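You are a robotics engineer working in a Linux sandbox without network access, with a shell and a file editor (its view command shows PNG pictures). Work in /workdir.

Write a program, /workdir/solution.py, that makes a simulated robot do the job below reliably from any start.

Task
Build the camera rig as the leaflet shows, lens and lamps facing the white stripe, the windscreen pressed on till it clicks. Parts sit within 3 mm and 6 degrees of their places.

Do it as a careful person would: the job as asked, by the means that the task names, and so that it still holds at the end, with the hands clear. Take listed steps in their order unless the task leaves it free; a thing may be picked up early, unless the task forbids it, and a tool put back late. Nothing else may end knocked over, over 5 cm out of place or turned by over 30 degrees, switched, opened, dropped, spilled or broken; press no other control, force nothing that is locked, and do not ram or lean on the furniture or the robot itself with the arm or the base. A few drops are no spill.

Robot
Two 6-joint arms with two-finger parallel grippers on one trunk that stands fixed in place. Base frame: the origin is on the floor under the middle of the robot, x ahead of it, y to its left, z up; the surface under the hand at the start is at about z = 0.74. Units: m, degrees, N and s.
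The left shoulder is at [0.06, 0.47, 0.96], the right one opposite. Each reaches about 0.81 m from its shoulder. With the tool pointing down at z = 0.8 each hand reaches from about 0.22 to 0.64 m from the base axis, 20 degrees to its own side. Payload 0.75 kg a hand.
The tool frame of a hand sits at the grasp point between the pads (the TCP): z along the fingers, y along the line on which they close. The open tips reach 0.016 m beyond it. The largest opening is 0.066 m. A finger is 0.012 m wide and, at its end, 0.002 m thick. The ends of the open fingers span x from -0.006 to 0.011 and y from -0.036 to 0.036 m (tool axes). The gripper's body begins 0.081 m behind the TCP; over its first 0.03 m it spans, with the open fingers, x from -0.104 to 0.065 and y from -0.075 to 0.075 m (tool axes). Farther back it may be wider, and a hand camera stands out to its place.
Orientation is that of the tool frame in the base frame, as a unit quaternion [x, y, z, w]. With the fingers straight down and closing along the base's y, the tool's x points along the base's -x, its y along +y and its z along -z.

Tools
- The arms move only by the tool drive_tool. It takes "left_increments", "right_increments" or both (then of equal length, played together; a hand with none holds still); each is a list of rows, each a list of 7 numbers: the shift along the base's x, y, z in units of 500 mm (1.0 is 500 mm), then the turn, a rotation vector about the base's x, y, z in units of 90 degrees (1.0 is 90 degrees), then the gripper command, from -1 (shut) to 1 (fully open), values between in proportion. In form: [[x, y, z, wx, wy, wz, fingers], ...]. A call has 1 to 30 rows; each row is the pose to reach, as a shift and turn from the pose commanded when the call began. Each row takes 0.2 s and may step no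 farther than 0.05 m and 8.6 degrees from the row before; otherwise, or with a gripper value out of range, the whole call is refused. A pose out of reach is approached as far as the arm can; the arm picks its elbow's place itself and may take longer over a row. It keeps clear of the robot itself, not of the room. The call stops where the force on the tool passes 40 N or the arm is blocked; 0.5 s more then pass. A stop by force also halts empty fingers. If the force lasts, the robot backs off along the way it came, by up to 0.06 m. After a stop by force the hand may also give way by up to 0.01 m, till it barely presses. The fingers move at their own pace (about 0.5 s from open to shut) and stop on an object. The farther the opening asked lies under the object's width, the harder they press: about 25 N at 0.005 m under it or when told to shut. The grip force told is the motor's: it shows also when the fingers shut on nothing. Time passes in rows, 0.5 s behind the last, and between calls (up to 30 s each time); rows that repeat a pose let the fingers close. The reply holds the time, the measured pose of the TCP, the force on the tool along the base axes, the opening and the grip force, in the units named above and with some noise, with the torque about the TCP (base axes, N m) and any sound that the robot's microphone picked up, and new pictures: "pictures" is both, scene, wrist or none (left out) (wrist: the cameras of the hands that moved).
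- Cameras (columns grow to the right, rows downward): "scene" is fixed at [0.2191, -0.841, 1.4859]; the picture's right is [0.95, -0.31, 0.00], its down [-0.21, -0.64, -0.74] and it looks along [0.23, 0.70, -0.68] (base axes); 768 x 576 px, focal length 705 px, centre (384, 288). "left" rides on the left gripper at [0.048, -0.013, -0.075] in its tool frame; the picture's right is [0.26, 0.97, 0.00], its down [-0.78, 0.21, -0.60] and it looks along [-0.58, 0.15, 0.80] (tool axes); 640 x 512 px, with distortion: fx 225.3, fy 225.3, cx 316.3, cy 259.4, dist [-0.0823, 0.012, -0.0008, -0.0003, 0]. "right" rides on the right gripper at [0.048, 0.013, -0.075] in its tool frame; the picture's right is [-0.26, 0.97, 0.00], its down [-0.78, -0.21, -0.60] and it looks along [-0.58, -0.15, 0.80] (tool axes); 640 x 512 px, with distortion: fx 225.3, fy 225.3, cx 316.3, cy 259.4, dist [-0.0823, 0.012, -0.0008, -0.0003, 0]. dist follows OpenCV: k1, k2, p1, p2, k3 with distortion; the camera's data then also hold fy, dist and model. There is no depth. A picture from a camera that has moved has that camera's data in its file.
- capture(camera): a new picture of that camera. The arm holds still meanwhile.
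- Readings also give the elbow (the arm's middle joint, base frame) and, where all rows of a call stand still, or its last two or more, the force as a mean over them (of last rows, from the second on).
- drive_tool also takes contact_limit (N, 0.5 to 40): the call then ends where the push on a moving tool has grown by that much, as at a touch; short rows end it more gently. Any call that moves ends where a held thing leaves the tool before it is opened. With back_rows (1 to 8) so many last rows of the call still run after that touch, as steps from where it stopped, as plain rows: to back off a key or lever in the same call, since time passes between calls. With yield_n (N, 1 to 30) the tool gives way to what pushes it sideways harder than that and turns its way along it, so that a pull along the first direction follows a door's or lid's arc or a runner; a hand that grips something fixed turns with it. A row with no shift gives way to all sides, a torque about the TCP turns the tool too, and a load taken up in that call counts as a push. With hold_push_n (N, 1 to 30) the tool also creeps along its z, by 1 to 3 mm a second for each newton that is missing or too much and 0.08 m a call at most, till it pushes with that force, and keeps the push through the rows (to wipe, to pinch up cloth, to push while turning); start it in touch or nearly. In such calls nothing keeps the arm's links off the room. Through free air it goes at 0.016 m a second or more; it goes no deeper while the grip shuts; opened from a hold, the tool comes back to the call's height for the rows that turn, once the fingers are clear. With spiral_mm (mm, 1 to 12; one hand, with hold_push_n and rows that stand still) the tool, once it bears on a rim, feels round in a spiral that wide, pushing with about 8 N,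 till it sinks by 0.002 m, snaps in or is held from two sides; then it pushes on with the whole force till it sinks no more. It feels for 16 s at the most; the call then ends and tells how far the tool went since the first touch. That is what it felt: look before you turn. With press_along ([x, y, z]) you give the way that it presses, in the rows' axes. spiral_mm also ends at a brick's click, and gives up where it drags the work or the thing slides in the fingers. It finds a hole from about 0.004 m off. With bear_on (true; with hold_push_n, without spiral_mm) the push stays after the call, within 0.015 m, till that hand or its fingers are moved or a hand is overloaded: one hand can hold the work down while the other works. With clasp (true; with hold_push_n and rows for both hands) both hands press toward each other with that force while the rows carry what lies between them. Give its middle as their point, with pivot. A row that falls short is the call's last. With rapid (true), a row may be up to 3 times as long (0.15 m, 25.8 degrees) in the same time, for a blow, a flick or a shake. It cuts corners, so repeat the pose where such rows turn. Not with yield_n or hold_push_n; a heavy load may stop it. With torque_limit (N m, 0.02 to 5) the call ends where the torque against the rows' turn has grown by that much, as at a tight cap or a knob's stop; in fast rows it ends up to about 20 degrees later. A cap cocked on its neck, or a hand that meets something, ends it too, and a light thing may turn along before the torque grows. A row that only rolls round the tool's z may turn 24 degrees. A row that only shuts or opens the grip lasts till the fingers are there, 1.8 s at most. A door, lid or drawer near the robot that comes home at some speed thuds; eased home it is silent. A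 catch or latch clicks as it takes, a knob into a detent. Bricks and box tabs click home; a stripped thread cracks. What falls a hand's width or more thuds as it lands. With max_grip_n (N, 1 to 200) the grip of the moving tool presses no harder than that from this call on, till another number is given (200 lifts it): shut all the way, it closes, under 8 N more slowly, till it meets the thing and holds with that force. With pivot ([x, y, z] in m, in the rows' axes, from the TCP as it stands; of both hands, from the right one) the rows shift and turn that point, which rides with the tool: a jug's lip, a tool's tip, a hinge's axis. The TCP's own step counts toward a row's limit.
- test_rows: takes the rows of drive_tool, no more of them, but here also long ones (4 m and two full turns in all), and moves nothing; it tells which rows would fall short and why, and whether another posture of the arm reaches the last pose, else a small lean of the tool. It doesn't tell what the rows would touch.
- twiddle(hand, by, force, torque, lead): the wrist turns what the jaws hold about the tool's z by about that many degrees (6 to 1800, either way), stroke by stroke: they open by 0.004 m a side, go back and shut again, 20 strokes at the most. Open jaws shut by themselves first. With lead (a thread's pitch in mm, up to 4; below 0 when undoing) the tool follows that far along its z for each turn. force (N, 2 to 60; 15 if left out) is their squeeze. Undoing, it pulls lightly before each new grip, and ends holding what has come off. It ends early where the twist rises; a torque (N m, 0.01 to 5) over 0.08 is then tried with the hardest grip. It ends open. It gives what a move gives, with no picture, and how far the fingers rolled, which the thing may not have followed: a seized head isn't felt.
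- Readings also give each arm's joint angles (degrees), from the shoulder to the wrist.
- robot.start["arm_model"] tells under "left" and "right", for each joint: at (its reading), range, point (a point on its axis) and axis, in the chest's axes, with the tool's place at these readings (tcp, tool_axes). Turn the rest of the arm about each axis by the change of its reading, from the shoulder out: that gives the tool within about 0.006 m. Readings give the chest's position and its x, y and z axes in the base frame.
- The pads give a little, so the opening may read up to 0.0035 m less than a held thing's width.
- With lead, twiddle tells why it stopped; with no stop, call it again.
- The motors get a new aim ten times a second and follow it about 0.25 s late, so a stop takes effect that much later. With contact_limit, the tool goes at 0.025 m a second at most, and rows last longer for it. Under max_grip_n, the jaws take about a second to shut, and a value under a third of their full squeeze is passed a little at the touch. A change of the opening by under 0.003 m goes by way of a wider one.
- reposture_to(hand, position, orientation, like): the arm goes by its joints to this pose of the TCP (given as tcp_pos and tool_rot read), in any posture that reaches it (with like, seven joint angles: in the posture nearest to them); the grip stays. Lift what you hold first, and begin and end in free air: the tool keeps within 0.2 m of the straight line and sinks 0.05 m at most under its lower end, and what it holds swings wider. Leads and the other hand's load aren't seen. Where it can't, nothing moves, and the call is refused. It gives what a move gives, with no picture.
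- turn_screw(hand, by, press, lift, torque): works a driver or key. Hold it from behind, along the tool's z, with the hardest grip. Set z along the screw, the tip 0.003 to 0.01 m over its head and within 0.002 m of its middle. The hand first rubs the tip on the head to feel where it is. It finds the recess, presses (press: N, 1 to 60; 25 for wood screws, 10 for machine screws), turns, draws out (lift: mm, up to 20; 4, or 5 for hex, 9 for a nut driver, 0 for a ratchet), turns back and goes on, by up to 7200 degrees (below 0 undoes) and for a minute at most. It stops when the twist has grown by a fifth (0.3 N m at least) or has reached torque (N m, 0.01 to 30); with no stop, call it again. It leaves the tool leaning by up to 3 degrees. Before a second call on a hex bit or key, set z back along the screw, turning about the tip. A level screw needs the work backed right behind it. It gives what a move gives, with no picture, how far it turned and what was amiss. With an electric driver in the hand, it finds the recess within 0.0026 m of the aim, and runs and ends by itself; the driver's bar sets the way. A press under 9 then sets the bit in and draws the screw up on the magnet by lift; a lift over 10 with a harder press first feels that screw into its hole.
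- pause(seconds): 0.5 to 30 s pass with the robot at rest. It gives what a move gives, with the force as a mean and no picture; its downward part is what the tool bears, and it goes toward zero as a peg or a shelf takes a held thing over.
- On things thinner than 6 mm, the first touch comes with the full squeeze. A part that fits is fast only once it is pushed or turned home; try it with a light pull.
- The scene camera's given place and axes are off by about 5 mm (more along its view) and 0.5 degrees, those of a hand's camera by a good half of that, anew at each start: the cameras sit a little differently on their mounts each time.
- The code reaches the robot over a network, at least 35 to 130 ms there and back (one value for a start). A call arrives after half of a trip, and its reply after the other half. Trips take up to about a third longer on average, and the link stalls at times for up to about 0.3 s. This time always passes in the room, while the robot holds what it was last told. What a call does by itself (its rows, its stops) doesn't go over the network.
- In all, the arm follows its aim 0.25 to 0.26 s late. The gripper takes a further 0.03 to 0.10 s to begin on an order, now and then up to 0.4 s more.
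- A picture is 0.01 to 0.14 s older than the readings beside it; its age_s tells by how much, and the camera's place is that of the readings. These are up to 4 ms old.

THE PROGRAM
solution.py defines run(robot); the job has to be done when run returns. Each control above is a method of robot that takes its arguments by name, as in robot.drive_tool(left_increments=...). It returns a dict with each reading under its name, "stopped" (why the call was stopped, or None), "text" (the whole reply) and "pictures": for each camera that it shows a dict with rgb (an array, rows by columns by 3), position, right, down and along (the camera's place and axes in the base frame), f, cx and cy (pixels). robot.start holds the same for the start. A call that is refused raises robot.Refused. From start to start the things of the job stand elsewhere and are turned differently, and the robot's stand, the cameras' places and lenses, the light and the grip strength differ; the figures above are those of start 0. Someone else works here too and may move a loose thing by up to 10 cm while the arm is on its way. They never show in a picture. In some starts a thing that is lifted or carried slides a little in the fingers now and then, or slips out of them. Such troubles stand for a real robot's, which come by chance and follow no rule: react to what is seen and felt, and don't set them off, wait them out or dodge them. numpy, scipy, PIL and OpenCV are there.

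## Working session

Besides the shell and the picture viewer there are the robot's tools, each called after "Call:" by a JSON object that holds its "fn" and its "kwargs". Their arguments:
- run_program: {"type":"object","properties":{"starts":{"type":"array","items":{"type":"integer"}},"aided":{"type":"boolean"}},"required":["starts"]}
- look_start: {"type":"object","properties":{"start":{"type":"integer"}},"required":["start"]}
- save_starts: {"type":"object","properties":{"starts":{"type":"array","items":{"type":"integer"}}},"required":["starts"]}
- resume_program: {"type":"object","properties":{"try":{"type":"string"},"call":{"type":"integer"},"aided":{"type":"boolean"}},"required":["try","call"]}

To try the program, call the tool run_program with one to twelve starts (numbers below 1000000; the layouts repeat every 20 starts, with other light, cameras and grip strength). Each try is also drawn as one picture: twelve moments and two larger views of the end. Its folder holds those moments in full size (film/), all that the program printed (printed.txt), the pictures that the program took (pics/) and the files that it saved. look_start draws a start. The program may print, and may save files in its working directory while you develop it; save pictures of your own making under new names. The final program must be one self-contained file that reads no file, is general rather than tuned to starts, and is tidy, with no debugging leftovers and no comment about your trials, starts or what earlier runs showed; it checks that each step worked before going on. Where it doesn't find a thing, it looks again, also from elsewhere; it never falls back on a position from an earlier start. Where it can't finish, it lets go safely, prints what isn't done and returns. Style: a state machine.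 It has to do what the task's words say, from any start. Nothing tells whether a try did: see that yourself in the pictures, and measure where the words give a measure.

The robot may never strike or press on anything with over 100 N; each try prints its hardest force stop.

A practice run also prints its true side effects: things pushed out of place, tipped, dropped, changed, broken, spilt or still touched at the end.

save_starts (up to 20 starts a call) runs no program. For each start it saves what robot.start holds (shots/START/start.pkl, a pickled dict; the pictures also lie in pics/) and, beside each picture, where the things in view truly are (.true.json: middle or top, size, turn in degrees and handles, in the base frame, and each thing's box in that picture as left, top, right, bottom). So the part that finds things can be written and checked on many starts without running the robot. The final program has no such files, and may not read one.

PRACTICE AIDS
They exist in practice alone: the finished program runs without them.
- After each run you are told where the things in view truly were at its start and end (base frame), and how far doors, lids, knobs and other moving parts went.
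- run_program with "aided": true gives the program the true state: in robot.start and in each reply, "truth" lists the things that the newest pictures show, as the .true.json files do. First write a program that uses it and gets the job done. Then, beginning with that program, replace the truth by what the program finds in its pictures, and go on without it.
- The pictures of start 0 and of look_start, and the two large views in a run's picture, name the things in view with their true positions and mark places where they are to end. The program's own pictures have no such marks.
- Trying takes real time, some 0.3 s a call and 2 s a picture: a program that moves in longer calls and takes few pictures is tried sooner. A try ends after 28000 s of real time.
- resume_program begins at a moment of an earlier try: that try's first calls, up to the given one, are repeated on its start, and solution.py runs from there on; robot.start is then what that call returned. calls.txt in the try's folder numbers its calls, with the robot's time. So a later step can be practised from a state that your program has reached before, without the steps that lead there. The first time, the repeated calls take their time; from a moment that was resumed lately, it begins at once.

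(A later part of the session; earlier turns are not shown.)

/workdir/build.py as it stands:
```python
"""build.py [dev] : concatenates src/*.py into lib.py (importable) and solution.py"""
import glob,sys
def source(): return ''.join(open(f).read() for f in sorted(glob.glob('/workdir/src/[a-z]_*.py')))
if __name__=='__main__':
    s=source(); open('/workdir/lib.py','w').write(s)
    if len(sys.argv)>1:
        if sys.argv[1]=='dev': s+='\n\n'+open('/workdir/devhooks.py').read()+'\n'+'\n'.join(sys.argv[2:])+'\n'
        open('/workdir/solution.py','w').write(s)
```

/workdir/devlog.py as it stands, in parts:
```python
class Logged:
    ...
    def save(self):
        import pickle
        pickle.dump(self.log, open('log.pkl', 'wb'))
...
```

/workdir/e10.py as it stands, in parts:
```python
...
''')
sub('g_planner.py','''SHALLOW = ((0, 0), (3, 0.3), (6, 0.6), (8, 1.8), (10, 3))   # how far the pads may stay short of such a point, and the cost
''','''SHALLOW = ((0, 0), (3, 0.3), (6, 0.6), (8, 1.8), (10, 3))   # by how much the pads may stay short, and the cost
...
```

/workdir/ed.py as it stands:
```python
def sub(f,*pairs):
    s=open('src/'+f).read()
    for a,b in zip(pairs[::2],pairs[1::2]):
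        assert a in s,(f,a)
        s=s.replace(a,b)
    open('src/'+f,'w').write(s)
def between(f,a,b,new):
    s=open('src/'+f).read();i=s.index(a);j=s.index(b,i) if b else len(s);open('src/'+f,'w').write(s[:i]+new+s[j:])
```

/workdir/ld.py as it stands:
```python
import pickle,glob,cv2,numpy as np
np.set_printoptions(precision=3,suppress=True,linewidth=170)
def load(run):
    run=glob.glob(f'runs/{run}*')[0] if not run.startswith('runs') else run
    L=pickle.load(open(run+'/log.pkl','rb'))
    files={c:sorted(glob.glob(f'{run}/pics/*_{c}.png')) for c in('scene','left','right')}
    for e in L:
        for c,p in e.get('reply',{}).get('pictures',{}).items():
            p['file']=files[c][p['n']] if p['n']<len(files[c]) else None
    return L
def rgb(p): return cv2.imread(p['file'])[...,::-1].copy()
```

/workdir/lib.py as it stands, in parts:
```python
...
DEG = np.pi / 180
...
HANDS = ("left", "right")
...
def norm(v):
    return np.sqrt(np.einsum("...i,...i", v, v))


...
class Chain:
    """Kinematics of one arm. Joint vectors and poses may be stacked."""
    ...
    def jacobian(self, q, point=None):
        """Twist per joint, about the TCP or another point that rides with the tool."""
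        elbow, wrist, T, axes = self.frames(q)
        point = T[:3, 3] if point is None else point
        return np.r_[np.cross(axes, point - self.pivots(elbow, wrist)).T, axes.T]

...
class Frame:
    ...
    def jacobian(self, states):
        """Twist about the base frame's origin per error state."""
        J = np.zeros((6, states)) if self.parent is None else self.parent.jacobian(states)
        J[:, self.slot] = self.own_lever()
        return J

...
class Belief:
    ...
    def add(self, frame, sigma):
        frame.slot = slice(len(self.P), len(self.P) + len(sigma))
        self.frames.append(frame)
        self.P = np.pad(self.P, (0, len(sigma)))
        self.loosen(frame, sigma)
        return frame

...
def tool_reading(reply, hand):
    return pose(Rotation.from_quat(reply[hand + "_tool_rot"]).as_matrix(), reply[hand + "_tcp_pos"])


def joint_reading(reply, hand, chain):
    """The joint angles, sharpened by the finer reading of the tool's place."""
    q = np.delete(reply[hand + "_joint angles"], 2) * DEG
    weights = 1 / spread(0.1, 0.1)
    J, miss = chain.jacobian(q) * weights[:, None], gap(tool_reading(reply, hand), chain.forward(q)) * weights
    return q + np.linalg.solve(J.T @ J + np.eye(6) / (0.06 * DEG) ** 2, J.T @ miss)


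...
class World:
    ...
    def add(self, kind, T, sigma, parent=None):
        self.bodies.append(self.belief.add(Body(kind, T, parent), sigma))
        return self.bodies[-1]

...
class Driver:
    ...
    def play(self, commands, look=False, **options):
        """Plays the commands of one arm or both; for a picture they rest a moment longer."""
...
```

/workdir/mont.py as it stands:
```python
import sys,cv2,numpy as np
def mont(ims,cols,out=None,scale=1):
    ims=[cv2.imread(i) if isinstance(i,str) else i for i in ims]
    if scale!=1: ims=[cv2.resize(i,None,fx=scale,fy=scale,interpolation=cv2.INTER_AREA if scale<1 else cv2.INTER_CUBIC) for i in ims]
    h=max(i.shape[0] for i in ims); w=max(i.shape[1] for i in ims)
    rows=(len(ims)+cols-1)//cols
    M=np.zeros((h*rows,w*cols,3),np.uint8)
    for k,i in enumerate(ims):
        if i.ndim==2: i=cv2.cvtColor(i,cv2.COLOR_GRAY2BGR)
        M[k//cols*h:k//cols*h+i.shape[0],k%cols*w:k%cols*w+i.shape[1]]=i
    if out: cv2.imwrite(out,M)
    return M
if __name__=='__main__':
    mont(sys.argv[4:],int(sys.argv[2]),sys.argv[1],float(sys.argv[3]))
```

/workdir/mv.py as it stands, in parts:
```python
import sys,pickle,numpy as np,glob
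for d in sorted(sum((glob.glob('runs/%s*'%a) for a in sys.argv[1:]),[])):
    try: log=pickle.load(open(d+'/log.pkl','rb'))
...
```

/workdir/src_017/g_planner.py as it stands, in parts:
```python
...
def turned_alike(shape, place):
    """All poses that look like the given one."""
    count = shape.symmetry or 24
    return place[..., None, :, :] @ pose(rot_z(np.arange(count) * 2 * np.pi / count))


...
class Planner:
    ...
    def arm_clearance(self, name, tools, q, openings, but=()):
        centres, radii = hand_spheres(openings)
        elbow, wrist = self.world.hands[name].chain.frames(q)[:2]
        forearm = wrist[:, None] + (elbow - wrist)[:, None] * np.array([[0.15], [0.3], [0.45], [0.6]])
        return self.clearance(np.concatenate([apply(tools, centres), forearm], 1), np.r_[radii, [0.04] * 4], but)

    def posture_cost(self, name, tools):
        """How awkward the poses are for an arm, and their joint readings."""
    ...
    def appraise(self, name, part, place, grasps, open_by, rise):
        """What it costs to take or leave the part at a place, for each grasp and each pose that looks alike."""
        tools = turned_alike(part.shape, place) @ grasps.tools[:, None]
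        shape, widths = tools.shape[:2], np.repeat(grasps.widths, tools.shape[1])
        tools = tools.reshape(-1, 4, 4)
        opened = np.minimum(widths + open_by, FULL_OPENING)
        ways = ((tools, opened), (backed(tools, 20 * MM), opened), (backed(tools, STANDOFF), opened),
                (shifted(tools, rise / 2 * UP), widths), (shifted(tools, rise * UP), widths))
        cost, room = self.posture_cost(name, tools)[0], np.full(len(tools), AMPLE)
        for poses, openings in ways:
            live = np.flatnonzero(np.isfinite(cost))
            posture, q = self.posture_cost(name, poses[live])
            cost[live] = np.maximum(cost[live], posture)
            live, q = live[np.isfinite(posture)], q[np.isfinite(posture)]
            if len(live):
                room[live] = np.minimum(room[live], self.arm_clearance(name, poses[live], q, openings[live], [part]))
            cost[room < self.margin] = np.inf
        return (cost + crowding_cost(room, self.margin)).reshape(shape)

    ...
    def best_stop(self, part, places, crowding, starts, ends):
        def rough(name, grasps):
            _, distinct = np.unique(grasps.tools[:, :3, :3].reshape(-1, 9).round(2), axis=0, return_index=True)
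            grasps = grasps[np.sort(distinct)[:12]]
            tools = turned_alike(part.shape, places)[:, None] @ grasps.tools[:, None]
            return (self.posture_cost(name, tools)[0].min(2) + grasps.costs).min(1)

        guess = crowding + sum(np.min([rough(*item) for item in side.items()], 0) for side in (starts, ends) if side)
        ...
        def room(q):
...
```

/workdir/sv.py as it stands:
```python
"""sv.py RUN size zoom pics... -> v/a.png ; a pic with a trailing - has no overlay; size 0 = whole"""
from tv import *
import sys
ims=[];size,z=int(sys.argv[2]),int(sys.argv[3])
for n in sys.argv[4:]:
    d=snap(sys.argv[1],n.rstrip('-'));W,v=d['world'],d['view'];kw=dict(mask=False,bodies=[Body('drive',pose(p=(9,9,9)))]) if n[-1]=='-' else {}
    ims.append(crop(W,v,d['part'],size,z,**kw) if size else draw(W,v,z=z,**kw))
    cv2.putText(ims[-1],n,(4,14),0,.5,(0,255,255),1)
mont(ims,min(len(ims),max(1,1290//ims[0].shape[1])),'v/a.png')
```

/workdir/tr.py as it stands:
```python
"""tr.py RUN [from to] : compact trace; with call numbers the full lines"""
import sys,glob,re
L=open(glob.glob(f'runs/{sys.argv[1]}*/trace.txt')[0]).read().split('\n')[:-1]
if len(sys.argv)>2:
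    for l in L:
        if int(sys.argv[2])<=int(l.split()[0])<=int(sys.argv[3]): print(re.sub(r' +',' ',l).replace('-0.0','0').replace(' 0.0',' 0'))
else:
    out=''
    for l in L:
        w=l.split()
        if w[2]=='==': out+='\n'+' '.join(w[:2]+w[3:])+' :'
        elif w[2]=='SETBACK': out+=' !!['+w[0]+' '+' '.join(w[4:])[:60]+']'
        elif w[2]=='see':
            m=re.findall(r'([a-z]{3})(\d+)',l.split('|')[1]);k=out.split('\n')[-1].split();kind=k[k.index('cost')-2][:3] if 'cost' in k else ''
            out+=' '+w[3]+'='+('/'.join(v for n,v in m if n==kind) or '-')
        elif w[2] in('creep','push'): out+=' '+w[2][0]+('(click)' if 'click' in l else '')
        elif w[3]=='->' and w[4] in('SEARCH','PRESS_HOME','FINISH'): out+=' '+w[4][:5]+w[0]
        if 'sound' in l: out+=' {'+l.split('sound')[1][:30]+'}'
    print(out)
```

```bash
cd /workdir && export OMP_NUM_THREADS=1 OPENBLAS_NUM_THREADS=1; cat > e12.py <<'E'
from ed import *
sub('g_planner.py','''            live = np.flatnonzero(np.isfinite(cost))
            posture, q = self.posture_cost(name, poses[live])
            cost[live] = np.maximum(cost[live], posture)
            live, q = live[np.isfinite(posture)], q[np.isfinite(posture)]
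            if len(live):
                room[live] = np.minimum(room[live], self.arm_clearance(name, poses[live], q, openings[live], [part]))
''','''            for live in in_batches(np.flatnonzero(np.isfinite(cost))):
                posture, q = self.posture_cost(name, poses[live])
                cost[live] = np.maximum(cost[live], posture)
                live, q = live[np.isfinite(posture)], q[np.isfinite(posture)]
                if len(live):
                    clearance = self.arm_clearance(name, poses[live], q, openings[live], [part])
                    room[live] = np.minimum(room[live], clearance)
''','''            tools = turned_alike(part.shape, places)[:, None] @ grasps.tools[:, None]
            return (self.posture_cost(name, tools)[0].min(2) + grasps.costs).min(1)
''','''            alike = turned_alike(part.shape, places)
            return np.min([self.posture_cost(name, alike @ tool)[0].min(1) + cost
                           for tool, cost in zip(grasps.tools, grasps.costs)], 0)
''')
E
python e12.py; python mem2.py 2>&1 | tr '\n' ';'; tail -1 /tmp/t9.txt;  python tr.py 017_start109 53 66 | cut -c1-140;  python tr.py 017_start109 75 140 | cut -c1-110
```

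```text
anyhow filter 60 MB 5.0s;anyhow camera 28 MB 6.0s;anyhow microphone 27 MB 5.2s;riser grasps 7 MB 0.1s;riser stop 4 MB 2.2s;riser skew 14 MB 0.4s;remote grasps 13 MB 0.2s;remote stop 9 MB 2.7s;remote skew 26 MB 0.6s;camera grasps 37 MB 0.7s;camera stop 4 MB 2.2s;camera skew 19 MB 0.5s;drive grasps 11 MB 0.2s;drive stop 7 MB 4.3s;drive skew 21 MB 0.7s;battery grasps 15 MB 0.3s;battery stop 10 MB 3.4s;battery skew 30 MB 0.8s;holder grasps 4 MB 0.1s;holder stop 5 MB 2.9s;holder skew 8 MB 0.3s;microphone grasps 9 MB 0.1s;microphone stop 55 MB 14.7s;microphone skew 111 MB 5.4s;windscreen grasps 2 MB 0.1s;windscreen stop 13 MB 10.7s;windscreen skew 27 MB 1.9s;pole grasps 9 MB 0.2s;pole stop 9 MB 5.0s;pole skew 19 MB 1.4s;lamp grasps 22 MB 0.3s;lamp stop 8 MB 4.1s;lamp skew 31 MB 0.5s;filter grasps 31 MB 0.8s;filter stop 11 MB 6.9s;filter skew 41 MB 1.2s;38 (0, 'left') 4+19s missing {} base off [ 4.9 -1.1 -0.4] max err [1.4 1.2 0.9 0.5 1.6 1.5] leaflet[ 0.79 -0.03  0.74] battery[ 0.49 -0.21  0.74]
53 154 travel 5 seat 0 0 0 0 0 0 | F 0.6 0.4 -3.0 w 35.8
53 154 see r14 seat -0.2 0.2 1.5 0.4 0.3 0.3 | bas86 rem86
53 154 check -> CHOOSE
53 154 == camera camera left cost 1.9 seats lean 20>20 w 42
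54 160 travel 15 tool -560.0 -41.2 -67.8 -21.5 8.0 -81.6 | F 3.3 0.8 0.9 w 35.8
55 164 travel 15 tool 1.6 2.8 -53.9 0.2 0 -0.4 | F -2.6 3.9 0.8 w 56.2
55 164 see l13 tool 1.5 2.8 -54.5 0.1 0 -0.4 | ris77 cam79
56 168 travel 5 tool 0.3 0.5 -12.6 0.1 -0.1 0.2 | F -1.3 3.4 1.6 w 56.2
56 168 see l14 tool 0.2 0.3 -12.5 0.1 -0.1 0.3 | cam83 ris79
57 171 creep 2 tool -0.8 -0.9 -0.2 -0.3 -0.3 -0.2 | F -2.6 3.8 0.7 w 56.2
57 171 approach -> GRASP
58 173 grip 2 tool -2.2 -1.2 0.5 -0.3 -0.3 0 | F -3.0 4.8 1.3 w 45.2
59 175 grip 2 tool -2.5 -1.6 0.7 -0.1 -0.3 -0.1 | F -2.0 3.6 1.9 w 55.4
59 175 SETBACK grasp the fingers missed the part
60 177 travel 5 tool 0 0.4 -53.7 -0.3 0.1 0.1 | F 3.9 -4.7 -3.0 w 55.4
60 177 recover -> CHOOSE
60 177 == camera camera left cost 2.0 seats lean 20>20 w 42
61 180 travel 1 tool 1.5 -0.5 -54.8 0 0.5 0.1 | F 2.0 -3.3 -2.9 w 55.4
61 180 see l15 tool 2.7 -1.0 -55.3 0.2 0.4 0.8 | ris80 cam76
62 184 travel 6 tool -1.0 -0.4 -13.0 0.2 -0.6 -0.2 | F -2.2 3.7 1.5 w 55.4
62 184 see l16 tool -1.2 -0.4 -12.9 0.2 -0.6 -0.2 | cam82 ris78
63 186 creep 2 tool -0.3 -0.2 -0.5 0.1 -0.4 -0.3 | F -2.1 3.3 1.5 w 55.4
63 186 approach -> GRASP
64 188 grip 2 tool -2.4 0.8 -0.1 -0.1 -0.4 0 | F -0.4 1.6 3.7 w 41.6
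65 191 travel 6 inhand 3.0 0 0.2 0 0.4 0 | F -0.5 -1.0 -7.1 w 41.6
65 191 see l17 inhand 0.9 0.1 0.6 -0.3 0.2 0 | ris82 cam81
65 191 grasp -> CARRY
66 195 travel 8 miss 0.8 5.4 39.2 0.4 -0.7 0.6 | F 0.3 0 -2.6 w 41.6
66 195 see l18 miss 0.9 5.6 39.2 0.6 -0.7 0.6 | cam83
66 195 carry -> INSERT
75 213 travel 5 seat 0 0 0.2 0 0 0 | F 7.1 -6.2 -0.2 w 51.0
75 213 see l21 seat 0 0 0.1 0.5 -0.1 1.5 | cam73
75 213 check -> CHOOSE
75 213 == drive drive right cost 3.0 seats lean 40>40 w 10
76 219 travel 15 tool 392.0 -3.7 -676.0 -40.3 25.6 -74.9 | F 3.1 -0.7 1.4 w 51.0
77 224 travel 17 tool 0.9 2.7 -54.0 0.6 -0.2 0 | F -1.1 -3.0 0.4 w 23.9
77 224 see r15 tool 0.1 1.9 -53.7 -0.5 0.1 -1.0 | dri77
78 228 travel 6 tool -0.6 -0.2 -12.1 -0.1 -0.2 -0.2 | F 0.5 0.6 1.6 w 23.9
78 228 see r16 tool -1.3 -0.6 -11.3 -0.4 0.1 -0.3 | dri83
79 230 creep 2 tool -0.5 -0.1 -0.2 -0.2 -0.2 0.3 | F 0.6 1.2 1.6 w 23.9
79 230 approach -> GRASP
80 232 grip 2 tool -0.4 0 0.2 -0.2 -0.2 0.3 | F -0.6 1.0 3.8 w 8.8
81 235 travel 7 inhand 0.5 0 -0.3 0 0.2 0 | F -0.1 -0.1 -2.1 w 8.8
81 235 see r17 inhand -0.6 -0.8 -1.0 3.3 0.2 3.9 | dri83
81 235 grasp -> CARRY
83 246 travel 33 miss 1.6 0.5 48.3 0.1 0 -0.1 | F -6.3 -5.3 -0.6 w 8.8
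83 246 see r18 miss 2.1 0.9 48.3 0.4 -0.1 -0.8 | cam69 dri95
83 246 carry -> INSERT
84 249 travel 4 miss -0.4 -2.7 29.7 -0.3 -0.5 0.4 | F 1.1 1.0 1.7 w 8.8
84 249 see r19 miss -0.4 -2.6 29.6 -0.3 -0.8 -0.2 | cam73 dri92
85 252 creep 2 miss 0 0.2 25.5 0.4 -0.7 0.1 | F -6.8 -5.0 -0.3 w 8.8
85 252 see r20 miss 0 0.1 25.2 0.3 -0.9 -0.3 | cam73 dri83
86 254 creep 2 miss -5.1 0.1 19.7 0.4 0.5 -0.9 | F 4.6 3.8 6.2 w 8.8
87 256 push 1 miss -4.6 -0.1 19.5 0.7 0.1 -0.6 | F -3.3 -1.3 3.8 w 8.8
88 257 slide 1 miss -6.1 0.9 19.0 1.1 0.2 -0.9 | F 2.6 2.5 8.1 w 8.8
89 259 push 1 miss -6.7 0.4 18.8 1.4 -0.1 -0.9 | F 4.3 5.9 7.4 w 8.8
90 261 push 2 miss -5.9 2.2 22.5 1.5 -0.1 -1.1 | F -4.1 -5.3 1.2 w 8.8
90 261 see r21 miss -3.8 1.4 22.2 1.9 0.4 -0.9 | cam54 dri77
91 264 travel 3 miss 0.3 0.5 25.4 0 0.1 0 | F -6.1 -7.0 0.6 w 8.8
91 264 see r22 miss -1.5 1.2 25.9 -0.1 -0.1 -0.2 | cam67 dri84
92 266 creep 1 miss -1.1 1.2 25.5 0 -0.3 -0.1 | F -3.1 -2.9 -0.3 w 8.8
93 268 creep 1 miss 0.3 -0.9 25.0 -0.5 -0.8 0.6 | F -7.3 -5.7 -1.4 w 8.8
94 270 creep 2 miss 0.1 0.9 21.6 -0.7 -0.6 -0.3 | F 5.4 3.9 3.8 w 8.8
95 271 creep 2 miss -2.9 0.6 21.1 -0.3 0.1 0 | F 2.7 2.6 5.8 w 8.8
96 273 push 1 miss -2.7 0.4 21.2 0.3 -0.7 0.3 | F -6.5 -4.4 4.4 w 8.8
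97 275 push 2 miss -4.1 0.8 21.0 0.2 -0.7 -0.1 | F 6.7 5.0 2.3 w 8.8
97 275 see r23 miss -0.7 0.5 20.5 -0.1 1.4 -0.3 | cam71 dri79
98 278 travel 3 miss -0.7 -0.2 27.6 0.3 0.1 0.4 | F -6.5 -6.3 0.2 w 8.8
98 278 see r24 miss -2.4 -0.2 28.7 0 -0.4 0.2 | cam56 dri85
99 280 creep 2 miss -3.7 -0.5 23.9 0 -0.7 -0.2 | F 4.9 4.1 5.0 w 8.8
100 282 creep 3 miss 1.7 0.2 24.0 1.3 -1.4 0.1 | F 7.5 8.4 -0.8 w 8.8
101 284 creep 2 miss 2.4 1.7 22.7 0.8 -1.1 -0.7 | F 0.3 -1.0 1.8 w 8.8
102 286 creep 2 miss -1.4 1.2 21.6 0.7 -0.4 -0.6 | F -5.8 -5.4 6.0 w 8.8
103 288 push 1 miss 0.1 0.9 21.8 1.0 -1.1 -0.3 | F 2.2 2.8 7.0 w 8.8
104 290 push 2 miss 0.7 1.2 22.1 0.9 -1.1 -0.3 | F 4.6 4.8 3.5 w 8.8
104 290 see r25 miss -0.2 1.1 21.8 0.8 -1.0 -0.5 | cam75 dri71
105 293 travel 3 miss 1.2 -0.5 24.3 -0.1 -0.4 0.1 | F 3.4 3.6 -1.7 w 8.8
105 293 see r26 miss 0.9 -0.3 24.5 -0.3 -0.5 -0.1 | cam57 dri85
106 296 creep 2 miss -1.3 -1.6 26.6 -0.5 0.2 0.2 | F -0.9 -0.1 0.7 w 8.8
107 297 creep 1 miss -1.7 -2.7 24.0 -0.7 0.5 0.5 | F -1.8 -0.3 4.2 w 8.8
108 299 creep 1 miss -1.2 -2.6 24.3 -0.6 0.3 0.6 | F -3.7 -1.5 2.6 w 8.8
109 301 creep 2 miss -3.2 -1.3 23.4 -1.0 0.6 0.1 | F -2.5 -0.2 4.1 w 8.8
110 302 push 1 miss -3.6 -0.9 22.9 -0.4 0.6 0.2 | F 1.8 2.3 6.3 w 8.8
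111 304 push 2 miss -4.1 -0.9 24.7 -0.4 0.7 0.2 | F -3.5 -3.8 -0.7 w 8.8
111 304 see r27 miss -5.3 -0.6 24.3 -0.4 -0.3 0.1 | cam73 dri87
112 307 travel 3 miss -1.5 -1.0 23.8 -0.2 0.1 0.1 | F 7.4 7.1 -1.2 w 8.8
112 307 see r28 miss -1.6 -1.2 23.8 -0.3 -0.1 -0.1 | cam74 dri83
113 310 creep 1 miss 2.5 0.1 23.2 -0.3 -0.1 0 | F 4.9 4.1 -2.1 w 8.8
114 312 creep 2 miss 1.7 0.7 22.6 -0.2 0.2 -0.2 | F -1.5 -1.2 0.9 w 8.8
115 314 creep 1 miss 1.6 0.7 22.6 -0.2 0.3 -0.1 | F 1.3 2.8 1.5 w 8.8
116 315 creep 2 miss 0.8 0.7 22.2 -0.3 0.9 0.2 | F -3.6 -3.2 5.5 w 8.8
117 317 push 1 miss 1.6 0.5 22.6 0.3 0.6 0.2 | F 6.0 8.1 6.0 w 8.8
118 319 push 2 miss 2.2 0.4 23.3 0.2 0.6 0.3 | F 5.2 5.1 1.1 w 8.8
118 319 see r29 miss 1.7 0.4 22.4 0 0.8 -0.1 | cam76 dri85
119 322 travel 2 miss 0.6 1.2 30.2 0.1 0.4 -0.2 | F -5.1 -5.0 0.1 w 8.8
119 322 see r30 miss 0.6 1.1 30.3 0 0.1 -0.3 | cam74 dri86
120 324 creep 1 miss -1.6 0.4 28.2 0.2 0.2 -0.3 | F -2.3 -2.3 0.7 w 8.8
121 326 creep 3 miss -3.3 0.6 20.9 0.6 0.5 0 | F 0.1 -0.1 6.1 w 8.8
122 327 push 1 miss -3.4 0.3 20.9 1.1 -0.2 0.2 | F 4.0 4.3 8.2 w 8.8
123 329 push 2 miss -3.8 1.8 28.0 1.4 -0.3 0 | F -5.9 -6.6 -0.9 w 8.8
123 329 see r31 miss -3.7 2.1 28.1 1.4 -0.5 -0.1 | cam72 dri84
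124 332 travel 3 miss -0.7 -2.0 23.2 0 0.1 0.2 | F 3.7 3.3 0.1 w 8.8
124 332 see r32 miss -1.1 -2.2 23.2 -0.1 0 0 | cam75 dri86
124 332 SETBACK insert the part won't go in
125 335 push 1 miss -1.1 -1.3 23.7 0.1 0.1 -0.1 | F 3.2 2.2 1.1 w 8.8
126 338 travel 4 miss 0.1 -2.0 42.3 -0.4 -0.5 -0.1 | F -0.4 1.1 -2.5 w 8.8
126 338 recover -> CARRY
127 344 travel 10 inhand 0 0 0 0 0 0 | F 2.8 3.4 -2.9 w 8.8
127 344 see r33 inhand 1.9 0.1 0.7 0.1 -0.9 0 | dri95
127 344 carry -> SET_DOWN
128 348 slide 6 inhand 1.9 0.1 0.7 0.1 -0.9 0 | F -2.3 -4.9 6.7 w 8.8
129 349 push 1 inhand 1.9 0.1 0.7 0.1 -0.9 0 | F -1.9 -0.3 2.5 w 8.8
130 351 push 1 inhand 1.9 0.1 0.7 0.1 -0.9 0 | F 1.3 1.2 -1.2 w 8.8
131 353 grip 2 tool -2.5 -0.4 -0.4 -0.1 0.9 0 | F -0.1 1.1 -1.1 w 17.8
132 355 travel 5 tool -2.5 0 -53.8 -0.3 0.7 0.1 | F 3.9 3.1 -3.5 w 17.8
132 355 see r34 tool -1.8 2.3 -56.6 1.6 0.1 1.7 | cam74 dri86
132 355 set_down -> CHOOSE
132 355 == drive drive left cost 1.2 seats lean 20>20 w 10
133 362 travel 19 tool -484.0 -247.0 -107.8 -14.0 8.7 -55.4 | F 1.8 -0.2 2.3 w 17.8
134 367 travel 16 tool -0.4 4.7 -54.2 -0.3 0.2 0.2 | F -1.2 3.6 1.3 w 24.1
134 367 see l22 tool -0.2 6.5 -54.3 0.7 0.4 2.9 | cam92 dri88
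135 371 travel 5 tool -1.0 0 -12.9 -0.1 0 -0.4 | F -2.4 2.8 1.5 w 24.1
135 371 see l23 tool -1.0 -0.1 -13.2 0.1 0.1 0.6 | dri81
136 373 creep 2 tool 0.1 0.4 -0.4 -0.1 -0.2 0.3 | F -2.3 3.3 1.4 w 24.1
136 373 approach -> GRASP
137 375 grip 2 tool -0.8 -0.4 -0.2 0.1 -0.4 0.5 | F -2.2 4.7 1.8 w 9.0
138 378 travel 6 inhand 1.1 0 0 0 0.4 0 | F 0.9 -0.6 -2.7 w 8.9
138 378 see l24 inhand 0.1 0.1 -0.1 -1.0 -2.1 0 | cam95 dri88
138 378 grasp -> CARRY
139 384 travel 10 miss 0.2 3.8 53.2 0.5 -0.7 0 | F 6.5 -4.3 1.0 w 8.9
139 384 see l25 miss 0.3 4.0 52.3 0.4 0.9 -0.1 | cam78 dri92
139 384 carry -> INSERT
140 387 travel 4 miss -0.1 -3.3 25.9 -0.7 0.6 -0.1 | F 5.0 -3.6 -0.8 w 8.9
140 387 see l26 miss 0.1 -3.4 25.8 -0.6 0.9 -0.3 | cam72 dri85
```

```bash
cd /workdir && export OMP_NUM_THREADS=1 OPENBLAS_NUM_THREADS=1; rm -rf /tmp/snap/016_start50; timeout 560 python rp.py 017_start109 150 | tail -2 | cut -c1-100; ls /tmp/snap/017_start109 | wc -l
```

```text
drive: the part won't go in
clock 409 calls 151 real 76 cpu 72 {'riser': 0, 'remote': 0, 'camera': 1, 'drive': 3}
54
```

```bash
cd /workdir && export OMP_NUM_THREADS=1 OPENBLAS_NUM_THREADS=1; cat jt.py; python jt.py 017_start109 right 82 123 | cut -c1-200
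```

```text
"""jt.py RUN hand from to : per call joint change, lead and play (deg)"""
from tv import *
import sys
L=load(glob.glob(f'runs/{sys.argv[1]}*')[0]);h=sys.argv[2];st=L[0]['reply']
ch=Chain(np.add(st["chest position"],st["arm_model"][h]["point"][1]),-1 if h=='left' else 1)
f=lambda v:' '.join('%5.2f'%x for x in v/DEG)
q0=None
for i in range(int(sys.argv[3])-1,int(sys.argv[4])+1):
    r=L[i]['reply'];q=joint_reading(r,h,ch)
    if q0 is not None: print(i,'dq',f(q-q0),'| lead',f(L[i]['lead'][h][0]),'|',''.join('+-0'[0 if p>1e-4 else 1 if p<-1e-4 else 2] for p in L[i]['lead'][h][1]),'dz %.1f'%((ch.forward(q)-ch.forward(q0))[2,3]*1e3),r[h+'_ft_force'])
    q0=q
print(f(q))Traceback (most recent call last):
  File "/workdir/jt.py", line 10, in <module>
    if q0 is not None: print(i,'dq',f(q-q0),'| lead',f(L[i]['lead'][h][0]),'|',''.join('+-0'[0 if p>1e-4 else 1 if p<-1e-4 else 2] for p in L[i]['lead'][h][1]),'dz %.1f'%((ch.forward(q)-ch.forward(q0))[2,3]*1e3),r[h+'_ft_force'])
                                                       ~~~~^^^^^^^^
KeyError: 'lead'
```

```bash
cd /workdir && export OMP_NUM_THREADS=1 OPENBLAS_NUM_THREADS=1; python jt.py 017_start109 right 84 123 | cut -c1-200
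```

```text
84 dq  0.29  1.43  0.60  0.53 -0.91 -1.39 | lead -0.04  0.45  0.75  0.46 -0.76 -0.40 | ++++-- dz -18.3 [1.1, 1.0, 1.7]
85 dq  0.00  0.45 -0.25 -0.49 -0.45 -0.39 | lead  0.17  0.33  1.03  0.02 -0.61 -0.13 | +++--- dz -4.1 [-6.8, -5.0, -0.3]
86 dq  0.16 -0.06  1.75  1.51 -2.54 -1.03 | lead  0.01  0.38  1.53 -0.41 -0.14 -0.69 | ++++-- dz -5.6 [4.6, 3.8, 6.2]
87 dq  0.14  0.01 -0.19 -0.62  0.20  0.11 | lead -0.14  0.77  0.71 -1.11  0.21 -0.08 | 0++-++ dz -0.2 [-3.3, -1.3, 3.8]
88 dq  0.12  0.00  0.15 -0.07 -0.66  0.02 | lead -0.26  1.02  1.05 -0.51 -0.12 -0.74 | 0+++-- dz -0.5 [2.6, 2.5, 8.1]
89 dq  0.24 -0.08  0.03 -0.61 -0.17  0.38 | lead -0.24  0.86  0.49 -1.09  0.60 -0.34 | 0++-++ dz -0.2 [4.3, 5.9, 7.4]
90 dq -0.15 -0.01 -0.67 -0.22  0.52  0.41 | lead  0.15  0.01  0.67  0.22 -0.52 -0.41 | 000000 dz 3.7 [-4.1, -5.3, 1.2]
91 dq -0.66  1.85 -4.30  0.20  4.46  1.18 | lead  0.08  0.75  0.02 -0.17 -0.09  0.09 | -+--++ dz 3.0 [-6.1, -7.0, 0.6]
92 dq  0.02  0.01 -0.02 -0.18  0.06 -0.00 | lead -0.19  0.77 -0.44 -0.23  0.65  0.17 | -+--++ dz -0.4 [-3.1, -2.9, -0.3]
93 dq -0.03  0.53 -1.13 -0.21  1.44  0.22 | lead -0.16  0.24  0.69 -0.13 -0.34 -0.05 | -+--++ dz -0.5 [-7.3, -5.7, -1.4]
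94 dq -0.09  0.02  0.72  0.29 -1.06  0.18 | lead -0.06  0.22  0.75 -0.05 -0.13 -0.07 | -+++-+ dz -3.4 [5.4, 3.9, 3.8]
95 dq  0.11 -0.03  0.42  0.61 -0.77 -0.88 | lead -0.18  0.25  1.76 -0.02 -0.52 -1.07 | -+++-- dz -0.5 [2.7, 2.6, 5.8]
96 dq  0.29  0.11 -0.60 -1.12  0.38  0.38 | lead -0.29  0.66  1.12 -0.65  0.02 -0.37 | 0++-++ dz 0.1 [-6.5, -4.4, 4.4]
97 dq  0.11  0.34 -0.62 -0.17  0.01  0.62 | lead -0.11 -0.34  0.62  0.17 -0.01 -0.62 | 000000 dz -0.2 [6.7, 5.0, 2.3]
98 dq  0.27  1.03 -3.68 -1.40  2.73  1.59 | lead  0.02  0.31  0.61  0.01 -0.01 -0.16 | ++--++ dz 6.7 [-6.5, -6.3, 0.2]
99 dq  0.25  0.47 -0.20 -0.52 -0.35  0.63 | lead -0.08  0.31  0.81 -0.42 -0.02 -0.20 | +++--+ dz -4.7 [4.9, 4.1, 5.0]
100 dq -0.01 -2.18  3.89 -0.78 -1.71 -1.55 | lead -0.07 -0.77  0.10 -0.31  0.00  0.21 | +-+--- dz 0.3 [7.5, 8.4, -0.8]
101 dq -0.22 -0.07  0.50  0.40 -0.55  0.40 | lead  0.15  0.96 -0.41 -0.09 -0.01  0.41 | ++++-+ dz -1.2 [0.3, -1.0, 1.8]
102 dq  0.07  0.52 -0.48  0.79 -0.30 -0.39 | lead  0.07  1.43  0.07 -0.07 -0.33 -0.54 | ++++-- dz -1.2 [-5.8, -5.4, 6.0]
103 dq  0.11  0.03 -0.40 -0.81  0.59  0.20 | lead -0.11  0.74  0.92 -0.84 -0.16 -0.18 | 0++-++ dz 0.2 [2.2, 2.8, 7.0]
104 dq -0.05 -0.12  0.17 -0.00 -0.04  0.02 | lead  0.05  0.12 -0.17  0.00  0.04 -0.02 | 000000 dz 0.3 [4.6, 4.8, 3.5]
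105 dq -0.51 -0.05  0.07  1.63  0.80 -0.91 | lead -0.12 -0.81 -0.25  0.37  0.10 -0.13 | --0++- dz 2.3 [3.4, 3.6, -1.7]
106 dq -0.01 -0.08  0.02  0.78  0.01 -0.39 | lead -0.16  0.91 -0.02 -0.27  0.24 -0.04 | -+0++- dz 2.2 [-0.9, -0.1, 0.7]
107 dq -0.05 -0.00  0.63  0.58 -0.35 -0.72 | lead -0.23  1.11 -0.65 -0.85  0.78  0.52 | -+0++- dz -2.6 [-1.8, -0.3, 4.2]
108 dq  0.00 -0.01 -0.11 -0.19  0.18  0.02 | lead -0.43  1.12 -0.54 -0.67  0.75  0.50 | -+0++- dz 0.3 [-3.7, -1.5, 2.6]
109 dq -0.02  0.74 -1.11  0.23  0.07  0.70 | lead -0.61  1.35  0.57 -0.90 -0.24 -0.47 | -+0+-- dz -1.0 [-2.5, -0.2, 4.1]
110 dq  0.09 -0.21  0.49 -0.12 -0.51 -0.51 | lead -0.09  0.99  0.02 -1.64  0.91  0.51 | 0++-+0 dz -0.5 [1.8, 2.3, 6.3]
111 dq  0.03 -0.09 -0.14 -0.02  0.06  0.11 | lead -0.03  0.09  0.14  0.02 -0.06 -0.11 | 000000 dz 1.8 [-3.5, -3.8, -0.7]
112 dq -0.27 -1.74  3.53  0.59 -1.55 -1.62 | lead -0.29 -1.06  0.53 -0.14 -0.07  0.03 | --++-- dz -0.3 [7.4, 7.1, -1.2]
113 dq -0.37 -0.52  1.05  0.12 -0.13 -0.61 | lead -0.05 -0.57 -0.15  0.03 -0.07  0.02 | --++-- dz -0.5 [4.9, 4.1, -2.1]
114 dq -0.04 -0.05  0.38  0.39 -0.56 -0.30 | lead -0.01  1.12 -0.53  0.04  0.31 -0.04 | -+++-- dz -0.7 [-1.5, -1.2, 0.9]
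115 dq -0.02  0.01  0.01  0.08  0.00 -0.18 | lead  0.01  1.11 -0.43  0.24  0.30 -0.25 | -+++-- dz -0.0 [1.3, 2.8, 1.5]
116 dq -0.15  0.14  0.07  0.83 -0.08 -0.81 | lead  0.16  1.84 -0.50 -0.17  0.11 -0.06 | -+++-- dz -0.4 [-3.6, -3.2, 5.5]
117 dq  0.16 -0.64  1.00 -0.48 -0.60 -0.18 | lead -0.16  1.41 -0.48 -1.31  0.99  0.21 | 0++-++ dz 0.4 [6.0, 8.1, 6.0]
118 dq -0.08 -0.06  0.00  0.09  0.19 -0.12 | lead  0.08  0.06 -0.00 -0.09 -0.19  0.12 | 000000 dz 0.7 [5.2, 5.1, 1.1]
119 dq  0.13  0.25 -2.00 -0.71  1.29  1.51 | lead  0.42  1.22 -0.64 -0.54  0.13  0.40 | ++--++ dz 7.5 [-5.1, -5.0, 0.1]
120 dq  0.30  0.21 -0.08 -0.29 -0.40  0.20 | lead  0.08  1.01 -0.28  0.14 -0.16 -0.57 | ++---- dz -2.1 [-2.3, -2.3, 0.7]
121 dq  0.04  0.43  0.68  0.59 -1.11 -1.28 | lead  0.04  1.55  0.37  0.12  0.05 -0.42 | ++++-- dz -7.2 [0.1, -0.1, 6.1]
122 dq  0.30  0.01 -0.33 -1.02  0.17  0.39 | lead -0.30  0.77  0.85 -0.73  0.24 -0.35 | 0++-++ dz 0.0 [4.0, 4.3, 8.2]
123 dq  0.06 -0.07 -1.27 -0.67  0.82  1.00 | lead -0.06  0.07  1.27  0.67 -0.82 -1.00 | 000000 dz 7.0 [-5.9, -6.6, -0.9]
41.41 57.01 37.29 35.82 65.27 -68.08
```

```bash
cd /workdir && export OMP_NUM_THREADS=1 OPENBLAS_NUM_THREADS=1; cat > j4.py <<'E'
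from tv import *
rows=[]
for run in sorted(glob.glob('runs/01[4-9]*')+glob.glob('runs/02*')):
    if not os.path.exists(run+'/log.pkl'): continue
    L=pickle.load(open(run+'/log.pkl','rb'));st=L[0]['reply']
    kinds={int(l.split()[0]):l.split()[2:] for l in open(run+'/trace.txt') if l.split()[2] in('travel','creep','played','slide','push','grip')}
    ch={h:Chain(np.add(st["chest position"],st["arm_model"][h]["point"][1]),-1 if h=='left' else 1) for h in HANDS}
    for i,e in enumerate(L):
        if 'lead' not in e or i not in kinds or e['reply']['stopped']: continue
        hs=[h for h in HANDS if h+'_increments' in e['kw']]
        if len(hs)!=1 or e['kw']['pictures']=='none': continue
        if kinds[i][0] not in('travel','creep','played') or len(e['kw'][hs[0]+'_increments'])<2: continue
        h=hs[0];q=joint_reading(e['reply'],h,ch[h]);lead,play=e['lead'][h]
        if not play.any() or kinds[i][0]=='played': continue
        rows.append(np.r_[q/DEG,(lead-play)/DEG,int(run.split('start')[1]),h=='left',norm((ch[h].jacobian(q)@(lead-play))[:2])*1e3,i])
R=np.array(rows);np.save('/tmp/j4.npy',R);print(len(R))
for lo,hi in zip([20,32,36,40,45,50,60,75,90,110],[32,36,40,45,50,60,75,90,110,170]):
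    m=(R[:,2]>=lo)&(R[:,2]<hi)
    if m.any(): print(lo,hi,m.sum(),'rms',np.sqrt((R[m,6:12]**2).mean(0)).round(2),'xy med %.1f p90 %.1f'%(np.median(R[m,14]),np.percentile(R[m,14],90)),'q2 %.0f'%R[m,1].mean())
for s in np.unique(R[:,12]):
  for h in(0,1):
    m=(R[:,12]==s)&(R[:,13]==h);a=m&(R[:,2]<50);b=m&(R[:,2]>=50)
    print(int(s),'rl'[h],'stretched n%d %.2f'%(a.sum(),np.sqrt((R[a,8]**2).mean()) if a.any() else 0),'bent %.2f'%np.sqrt((R[b,8]**2).mean()),end=' | ' if h==0 else '\n')
E
python j4.py
```

```text
1556
20 32 6 rms [0.23 1.51 3.51 0.35 2.23 0.89] xy med 2.5 p90 3.2 q2 57
32 36 19 rms [0.15 0.62 1.48 0.34 0.93 0.36] xy med 1.9 p90 3.9 q2 56
36 40 43 rms [0.18 0.79 1.67 0.29 1.17 0.43] xy med 1.6 p90 3.3 q2 55
40 45 90 rms [0.17 0.6  1.13 0.25 0.86 0.27] xy med 1.6 p90 3.7 q2 52
45 50 149 rms [0.17 0.43 0.7  0.24 0.48 0.3 ] xy med 1.6 p90 4.0 q2 49
50 60 348 rms [0.16 0.33 0.56 0.28 0.42 0.32] xy med 1.3 p90 2.8 q2 44
60 75 332 rms [0.16 0.35 0.5  0.28 0.41 0.32] xy med 1.3 p90 2.9 q2 39
75 90 153 rms [0.19 0.29 0.45 0.33 0.45 0.42] xy med 1.6 p90 2.9 q2 36
90 110 197 rms [0.18 0.29 0.41 0.37 0.39 0.43] xy med 1.3 p90 2.9 q2 28
110 170 219 rms [0.25 0.38 0.36 0.45 0.36 0.6 ] xy med 1.6 p90 3.1 q2 13
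40 r stretched n28 1.43 bent 0.41 | 40 l stretched n10 0.88 bent 0.41
41 r stretched n15 1.63 bent 0.42 | 41 l stretched n23 0.73 bent 0.52
42 r stretched n13 0.58 bent 0.44 | 42 l stretched n15 0.63 bent 0.60
44 r stretched n6 0.51 bent 0.44 | 44 l stretched n2 0.12 bent 0.48
47 r stretched n7 0.49 bent 0.43 | 47 l stretched n10 2.14 bent 0.37
58 r stretched n9 0.68 bent 0.47 | 58 l stretched n9 0.79 bent 0.45
104 r stretched n6 1.06 bent 0.47 | 104 l stretched n5 0.79 bent 0.52
109 r stretched n21 0.61 bent 0.46 | 109 l stretched n10 0.60 bent 0.41
112 r stretched n16 1.41 bent 0.48 | 112 l stretched n18 1.73 bent 0.50
114 r stretched n6 0.34 bent 0.48 | 114 l stretched n15 1.43 bent 0.45
116 r stretched n18 1.19 bent 0.66 | 116 l stretched n9 1.11 bent 0.51
119 r stretched n28 1.31 bent 0.48 | 119 l stretched n8 1.41 bent 0.52
```

```bash
cd /workdir && export OMP_NUM_THREADS=1 OPENBLAS_NUM_THREADS=1; cat > j5.py <<'E'
from tv import *
import sys
rows=[]
for run in sorted(sum((glob.glob('runs/%s*'%a) for a in sys.argv[1:]),[])):
    if not os.path.exists(run+'/log.pkl'): continue
    L=pickle.load(open(run+'/log.pkl','rb'));cur=None
    for l in open(run+'/trace.txt'):
        w=l.split()
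        if w[2]=='==': i=w.index('cost');kind,h=w[i-2],w[i-1]
        if w[2:5]==['carry','->','INSERT']: cur=[int(w[0]),0]
        elif cur and w[2]=='see': cur[1]+=1
        elif cur and (w[2]=='insert' or w[2]=='SETBACK'):
            r=L[cur[0]+2]['reply'];q=np.delete(r[h+'_joint angles'],2);lean=np.arccos(-tool_reading(r,h)[2,2])/DEG
            if 'DROP' not in l and cur[1]>=2: rows.append((q[2],q[1],lean,(cur[1]-2+1)//2,int(w[0])-cur[0],kind,run[5:]+':%d'%cur[0]))
            cur=None
R=np.array([r[:5] for r in rows]);print(len(R),'extra tries',np.bincount(R[:,3].astype(int)))
for lo,hi in zip([20,40,45,50,60,75],[40,45,50,60,75,170]):
    m=(R[:,0]>=lo)&(R[:,0]<hi);print(lo,hi,m.sum(),'tries %.2f calls %.1f lean %.0f'%(R[m,3].mean(),R[m,4].mean(),R[m,2].mean()),np.bincount(R[m,3].astype(int)))
print(*['%s %s j3 %.0f lean %.0f x%d;'%(r[6],r[5],r[0],r[2],r[3]) for r in rows if r[3]>=2])
E
python j5.py 014 015 016 017
```

```text
259 extra tries [231  18   6   2   0   1   1]
20 40 16 tries 0.69 calls 10.1 lean 24 [13  0  1  1  0  0  1]
40 45 20 tries 0.05 calls 5.4 lean 26 [19  1]
45 50 38 tries 0.29 calls 6.8 lean 22 [31  4  2  1]
50 60 81 tries 0.22 calls 6.7 lean 21 [70  7  3  0  0  1]
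60 75 67 tries 0.04 calls 5.7 lean 14 [64  3]
75 170 37 tries 0.08 calls 5.2 lean 28 [34  3]
014_start40:213 pole j3 54 lean 19 x2; 014_start41:43 remote j3 53 lean 29 x5; 015_start42:153 windscreen j3 48 lean 28 x2; 016_start45:13 riser j3 56 lean 1 x2; 016_start45:103 drive j3 34 lean 12 x3; 016_start53:108 drive j3 38 lean 19 x2; 016_start59:209 pole j3 57 lean 9 x2; 017_start109:83 drive j3 39 lean 40 x6; 017_start109:158 battery j3 46 lean 22 x3; 017_start119:297 filter j3 46 lean 10 x2;
```

```bash
cd /workdir && export OMP_NUM_THREADS=1 OPENBLAS_NUM_THREADS=1; python tr.py 017_start104 197 206 | cut -c1-150; echo; python tr.py 015_start44 198 209 | cut -c1-150; python tr.py 016_start45 | grep -n "lamp" | cut -c1-330; timeout 500 python rp.py 017_start104 207 >/dev/null; python sv.py 017_start104 0 1 l23 l24 l26 l27
```

```text
197 556 travel 6 seat 0 0 0 0 0 0 | F 1.2 0.9 -2.4 w 23.7
197 556 see r63 seat 0 0.3 -0.1 0.5 0.3 0 | bas81 pol83
197 556 check -> CHOOSE
197 556 == left lamp lamp left cost 5.0 seats lean 50>50 w 36
198 563 travel 12 tool 527.5 314.7 234.6 -31.7 -42.5 87.2 | F 2.3 -0.7 -0.6 w 23.7
199 568 travel 17 tool -0.1 -3.0 -58.8 -0.3 -0.8 0.3 | F -6.5 3.2 1.7 w 50.0
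199 568 see l22 tool 0 -3.8 -58.1 0 -0.9 -0.1 | lam80
200 572 travel 7 tool 0.8 0.5 -11.6 0.2 0.1 -0.1 | F -7.1 3.5 1.8 w 50.0
200 572 see l23 tool 0.8 0.1 -11.3 0.2 0 -0.1 | lam79
201 575 creep 2 tool -1.0 0.5 0.3 0.2 0.1 0.1 | F -7.7 2.9 1.7 w 50.0
201 575 approach -> GRASP
202 577 grip 2 tool -0.7 -0.4 1.4 0.1 0 0.1 | F -7.3 4.4 1.6 w 35.3
203 580 travel 7 inhand 0.7 0 -1.4 0 0 0 | F 0.8 0.1 -3.8 w 35.3
203 580 see l24 inhand 1.1 0.5 -0.9 -0.4 -0.2 -0.2 | lam75
203 580 grasp -> CARRY
204 584 SETBACK carry stopped in row 8 (left hand): the held thing left the tool; the commanded pose is now the measured one
205 587 grip 2 | F 0.1 -1.0 -0.7 w 66.0
205 587 recover -> CHOOSE
205 587 choose -> SEARCH
206 592 travel 15 | F -1.4 1.6 0 w 66.0
206 592 see l26 | pol82

198 380 slide 1 miss 0.4 -1.0 1.4 0 0.3 0 | F -0.1 -0.3 1.4 w 35.4
198 380 press_home -> CHECK
199 381 push 1 miss 0.1 -0.2 1.2 0.1 0.1 0.2 | F 3.8 -1.7 -1.9 w 35.4
200 382 grip 2 seat 0 0 0.6 0 0 0 | F 0.6 -0.1 -1.1 w 44.6
201 384 travel 5 seat 0 0 0.6 0 0 0 | F 4.9 -2.6 -1.7 w 44.6
201 384 see l26 seat 0 0.1 0.7 0.2 0.1 0 | lam75
201 384 check -> CHOOSE
201 384 == right lamp lamp right cost 3.7 seats lean 30>30 w 36
202 388 travel 16 tool 480.0 489.2 -564.9 -10.9 22.8 -28.4 | F 2.1 0.6 0.9 w 44.6
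203 392 travel 15 tool -3.3 0.1 -55.0 0.1 -0.3 -0.2 | F -7.0 -3.9 0.1 w 49.7
203 392 see r68 tool -2.9 -0.6 -54.7 0.1 -0.3 -0.2 | lam84
204 394 travel 5 tool -1.0 0.2 -13.3 0 -0.2 0.2 | F -8.1 -3.6 0.5 w 49.7
204 394 see r69 tool -1.0 0.2 -13.4 0 -0.2 0.2 | lam82
205 395 creep 2 tool -1.1 0.6 0.1 -0.2 0.2 0.1 | F -8.3 -3.4 1.4 w 49.7
205 395 approach -> GRASP
206 396 grip 2 tool -1.9 1.6 0.4 -0.5 0.1 0.2 | F 1.9 0.4 0.8 w 35.6
207 398 travel 6 inhand 1.8 0 -0.4 0 -0.1 0 | F 1.9 1.3 -3.8 w 35.6
207 398 see r70 inhand 1.1 0.1 0.1 0.1 -0.1 0.1 | lam83
207 398 grasp -> CARRY
208 401 SETBACK carry stopped in row 10 (right hand): the held thing left the tool; the commanded pose is now the measured one
209 402 grip 2 | F 0.5 0.5 0.1 w 65.3
209 402 recover -> CHOOSE
209 402 choose -> SEARCH
15:249 515 left lamp lamp left cost 4.3 stop lean 0>0 w 36 : l65=72 l66=75 !![254 stopped in row 7 (left hand): the held thing left the tool; ] SEARC255 l68=- l69=-
16:257 534 left lamp lamp left cost 4.3 stop lean 1>0 w 36 : l70=78 l71=75 !![263 stopped in row 7 (left hand): the held thing left the tool; ] SEARC264 l73=- l74=-
17:266 559 left lamp lamp right cost 4.7 seats lean 20>19 w 36 : r44=75 r45=75 r46=71 !![273 DROP] SEARC274 r47=- r48=-
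18:276 592 left lamp lamp right cost 11.0 stop lean 31>60 w 36 : r49=83 r50=89 r51=80 r52=85 r53=87
19:289 624 left lamp lamp right cost 1.6 seats lean 50>40 w 36 : r54=79 r55=75 r56=87 r57=83 r58=82 r59=82 PRESS300 r60=80
20:304 657 right lamp lamp left cost 16.9 stop lean 30>60 w 56 : l75=70 l76=68 l77=71 !![311 DROP] SEARC312 l78=- l79=-
21:315 688 right lamp lamp left cost 10.8 stop lean 30>60 w 56 : l80=77 l81=78 l82=82 l83=73 l84=83
22:327 717 right lamp lamp left cost 1.7 seats lean 40>50 w 36 : l85=78 l86=81 l87=96 l88=96 l89=95 l90=94 PRESS340 l91=85
```

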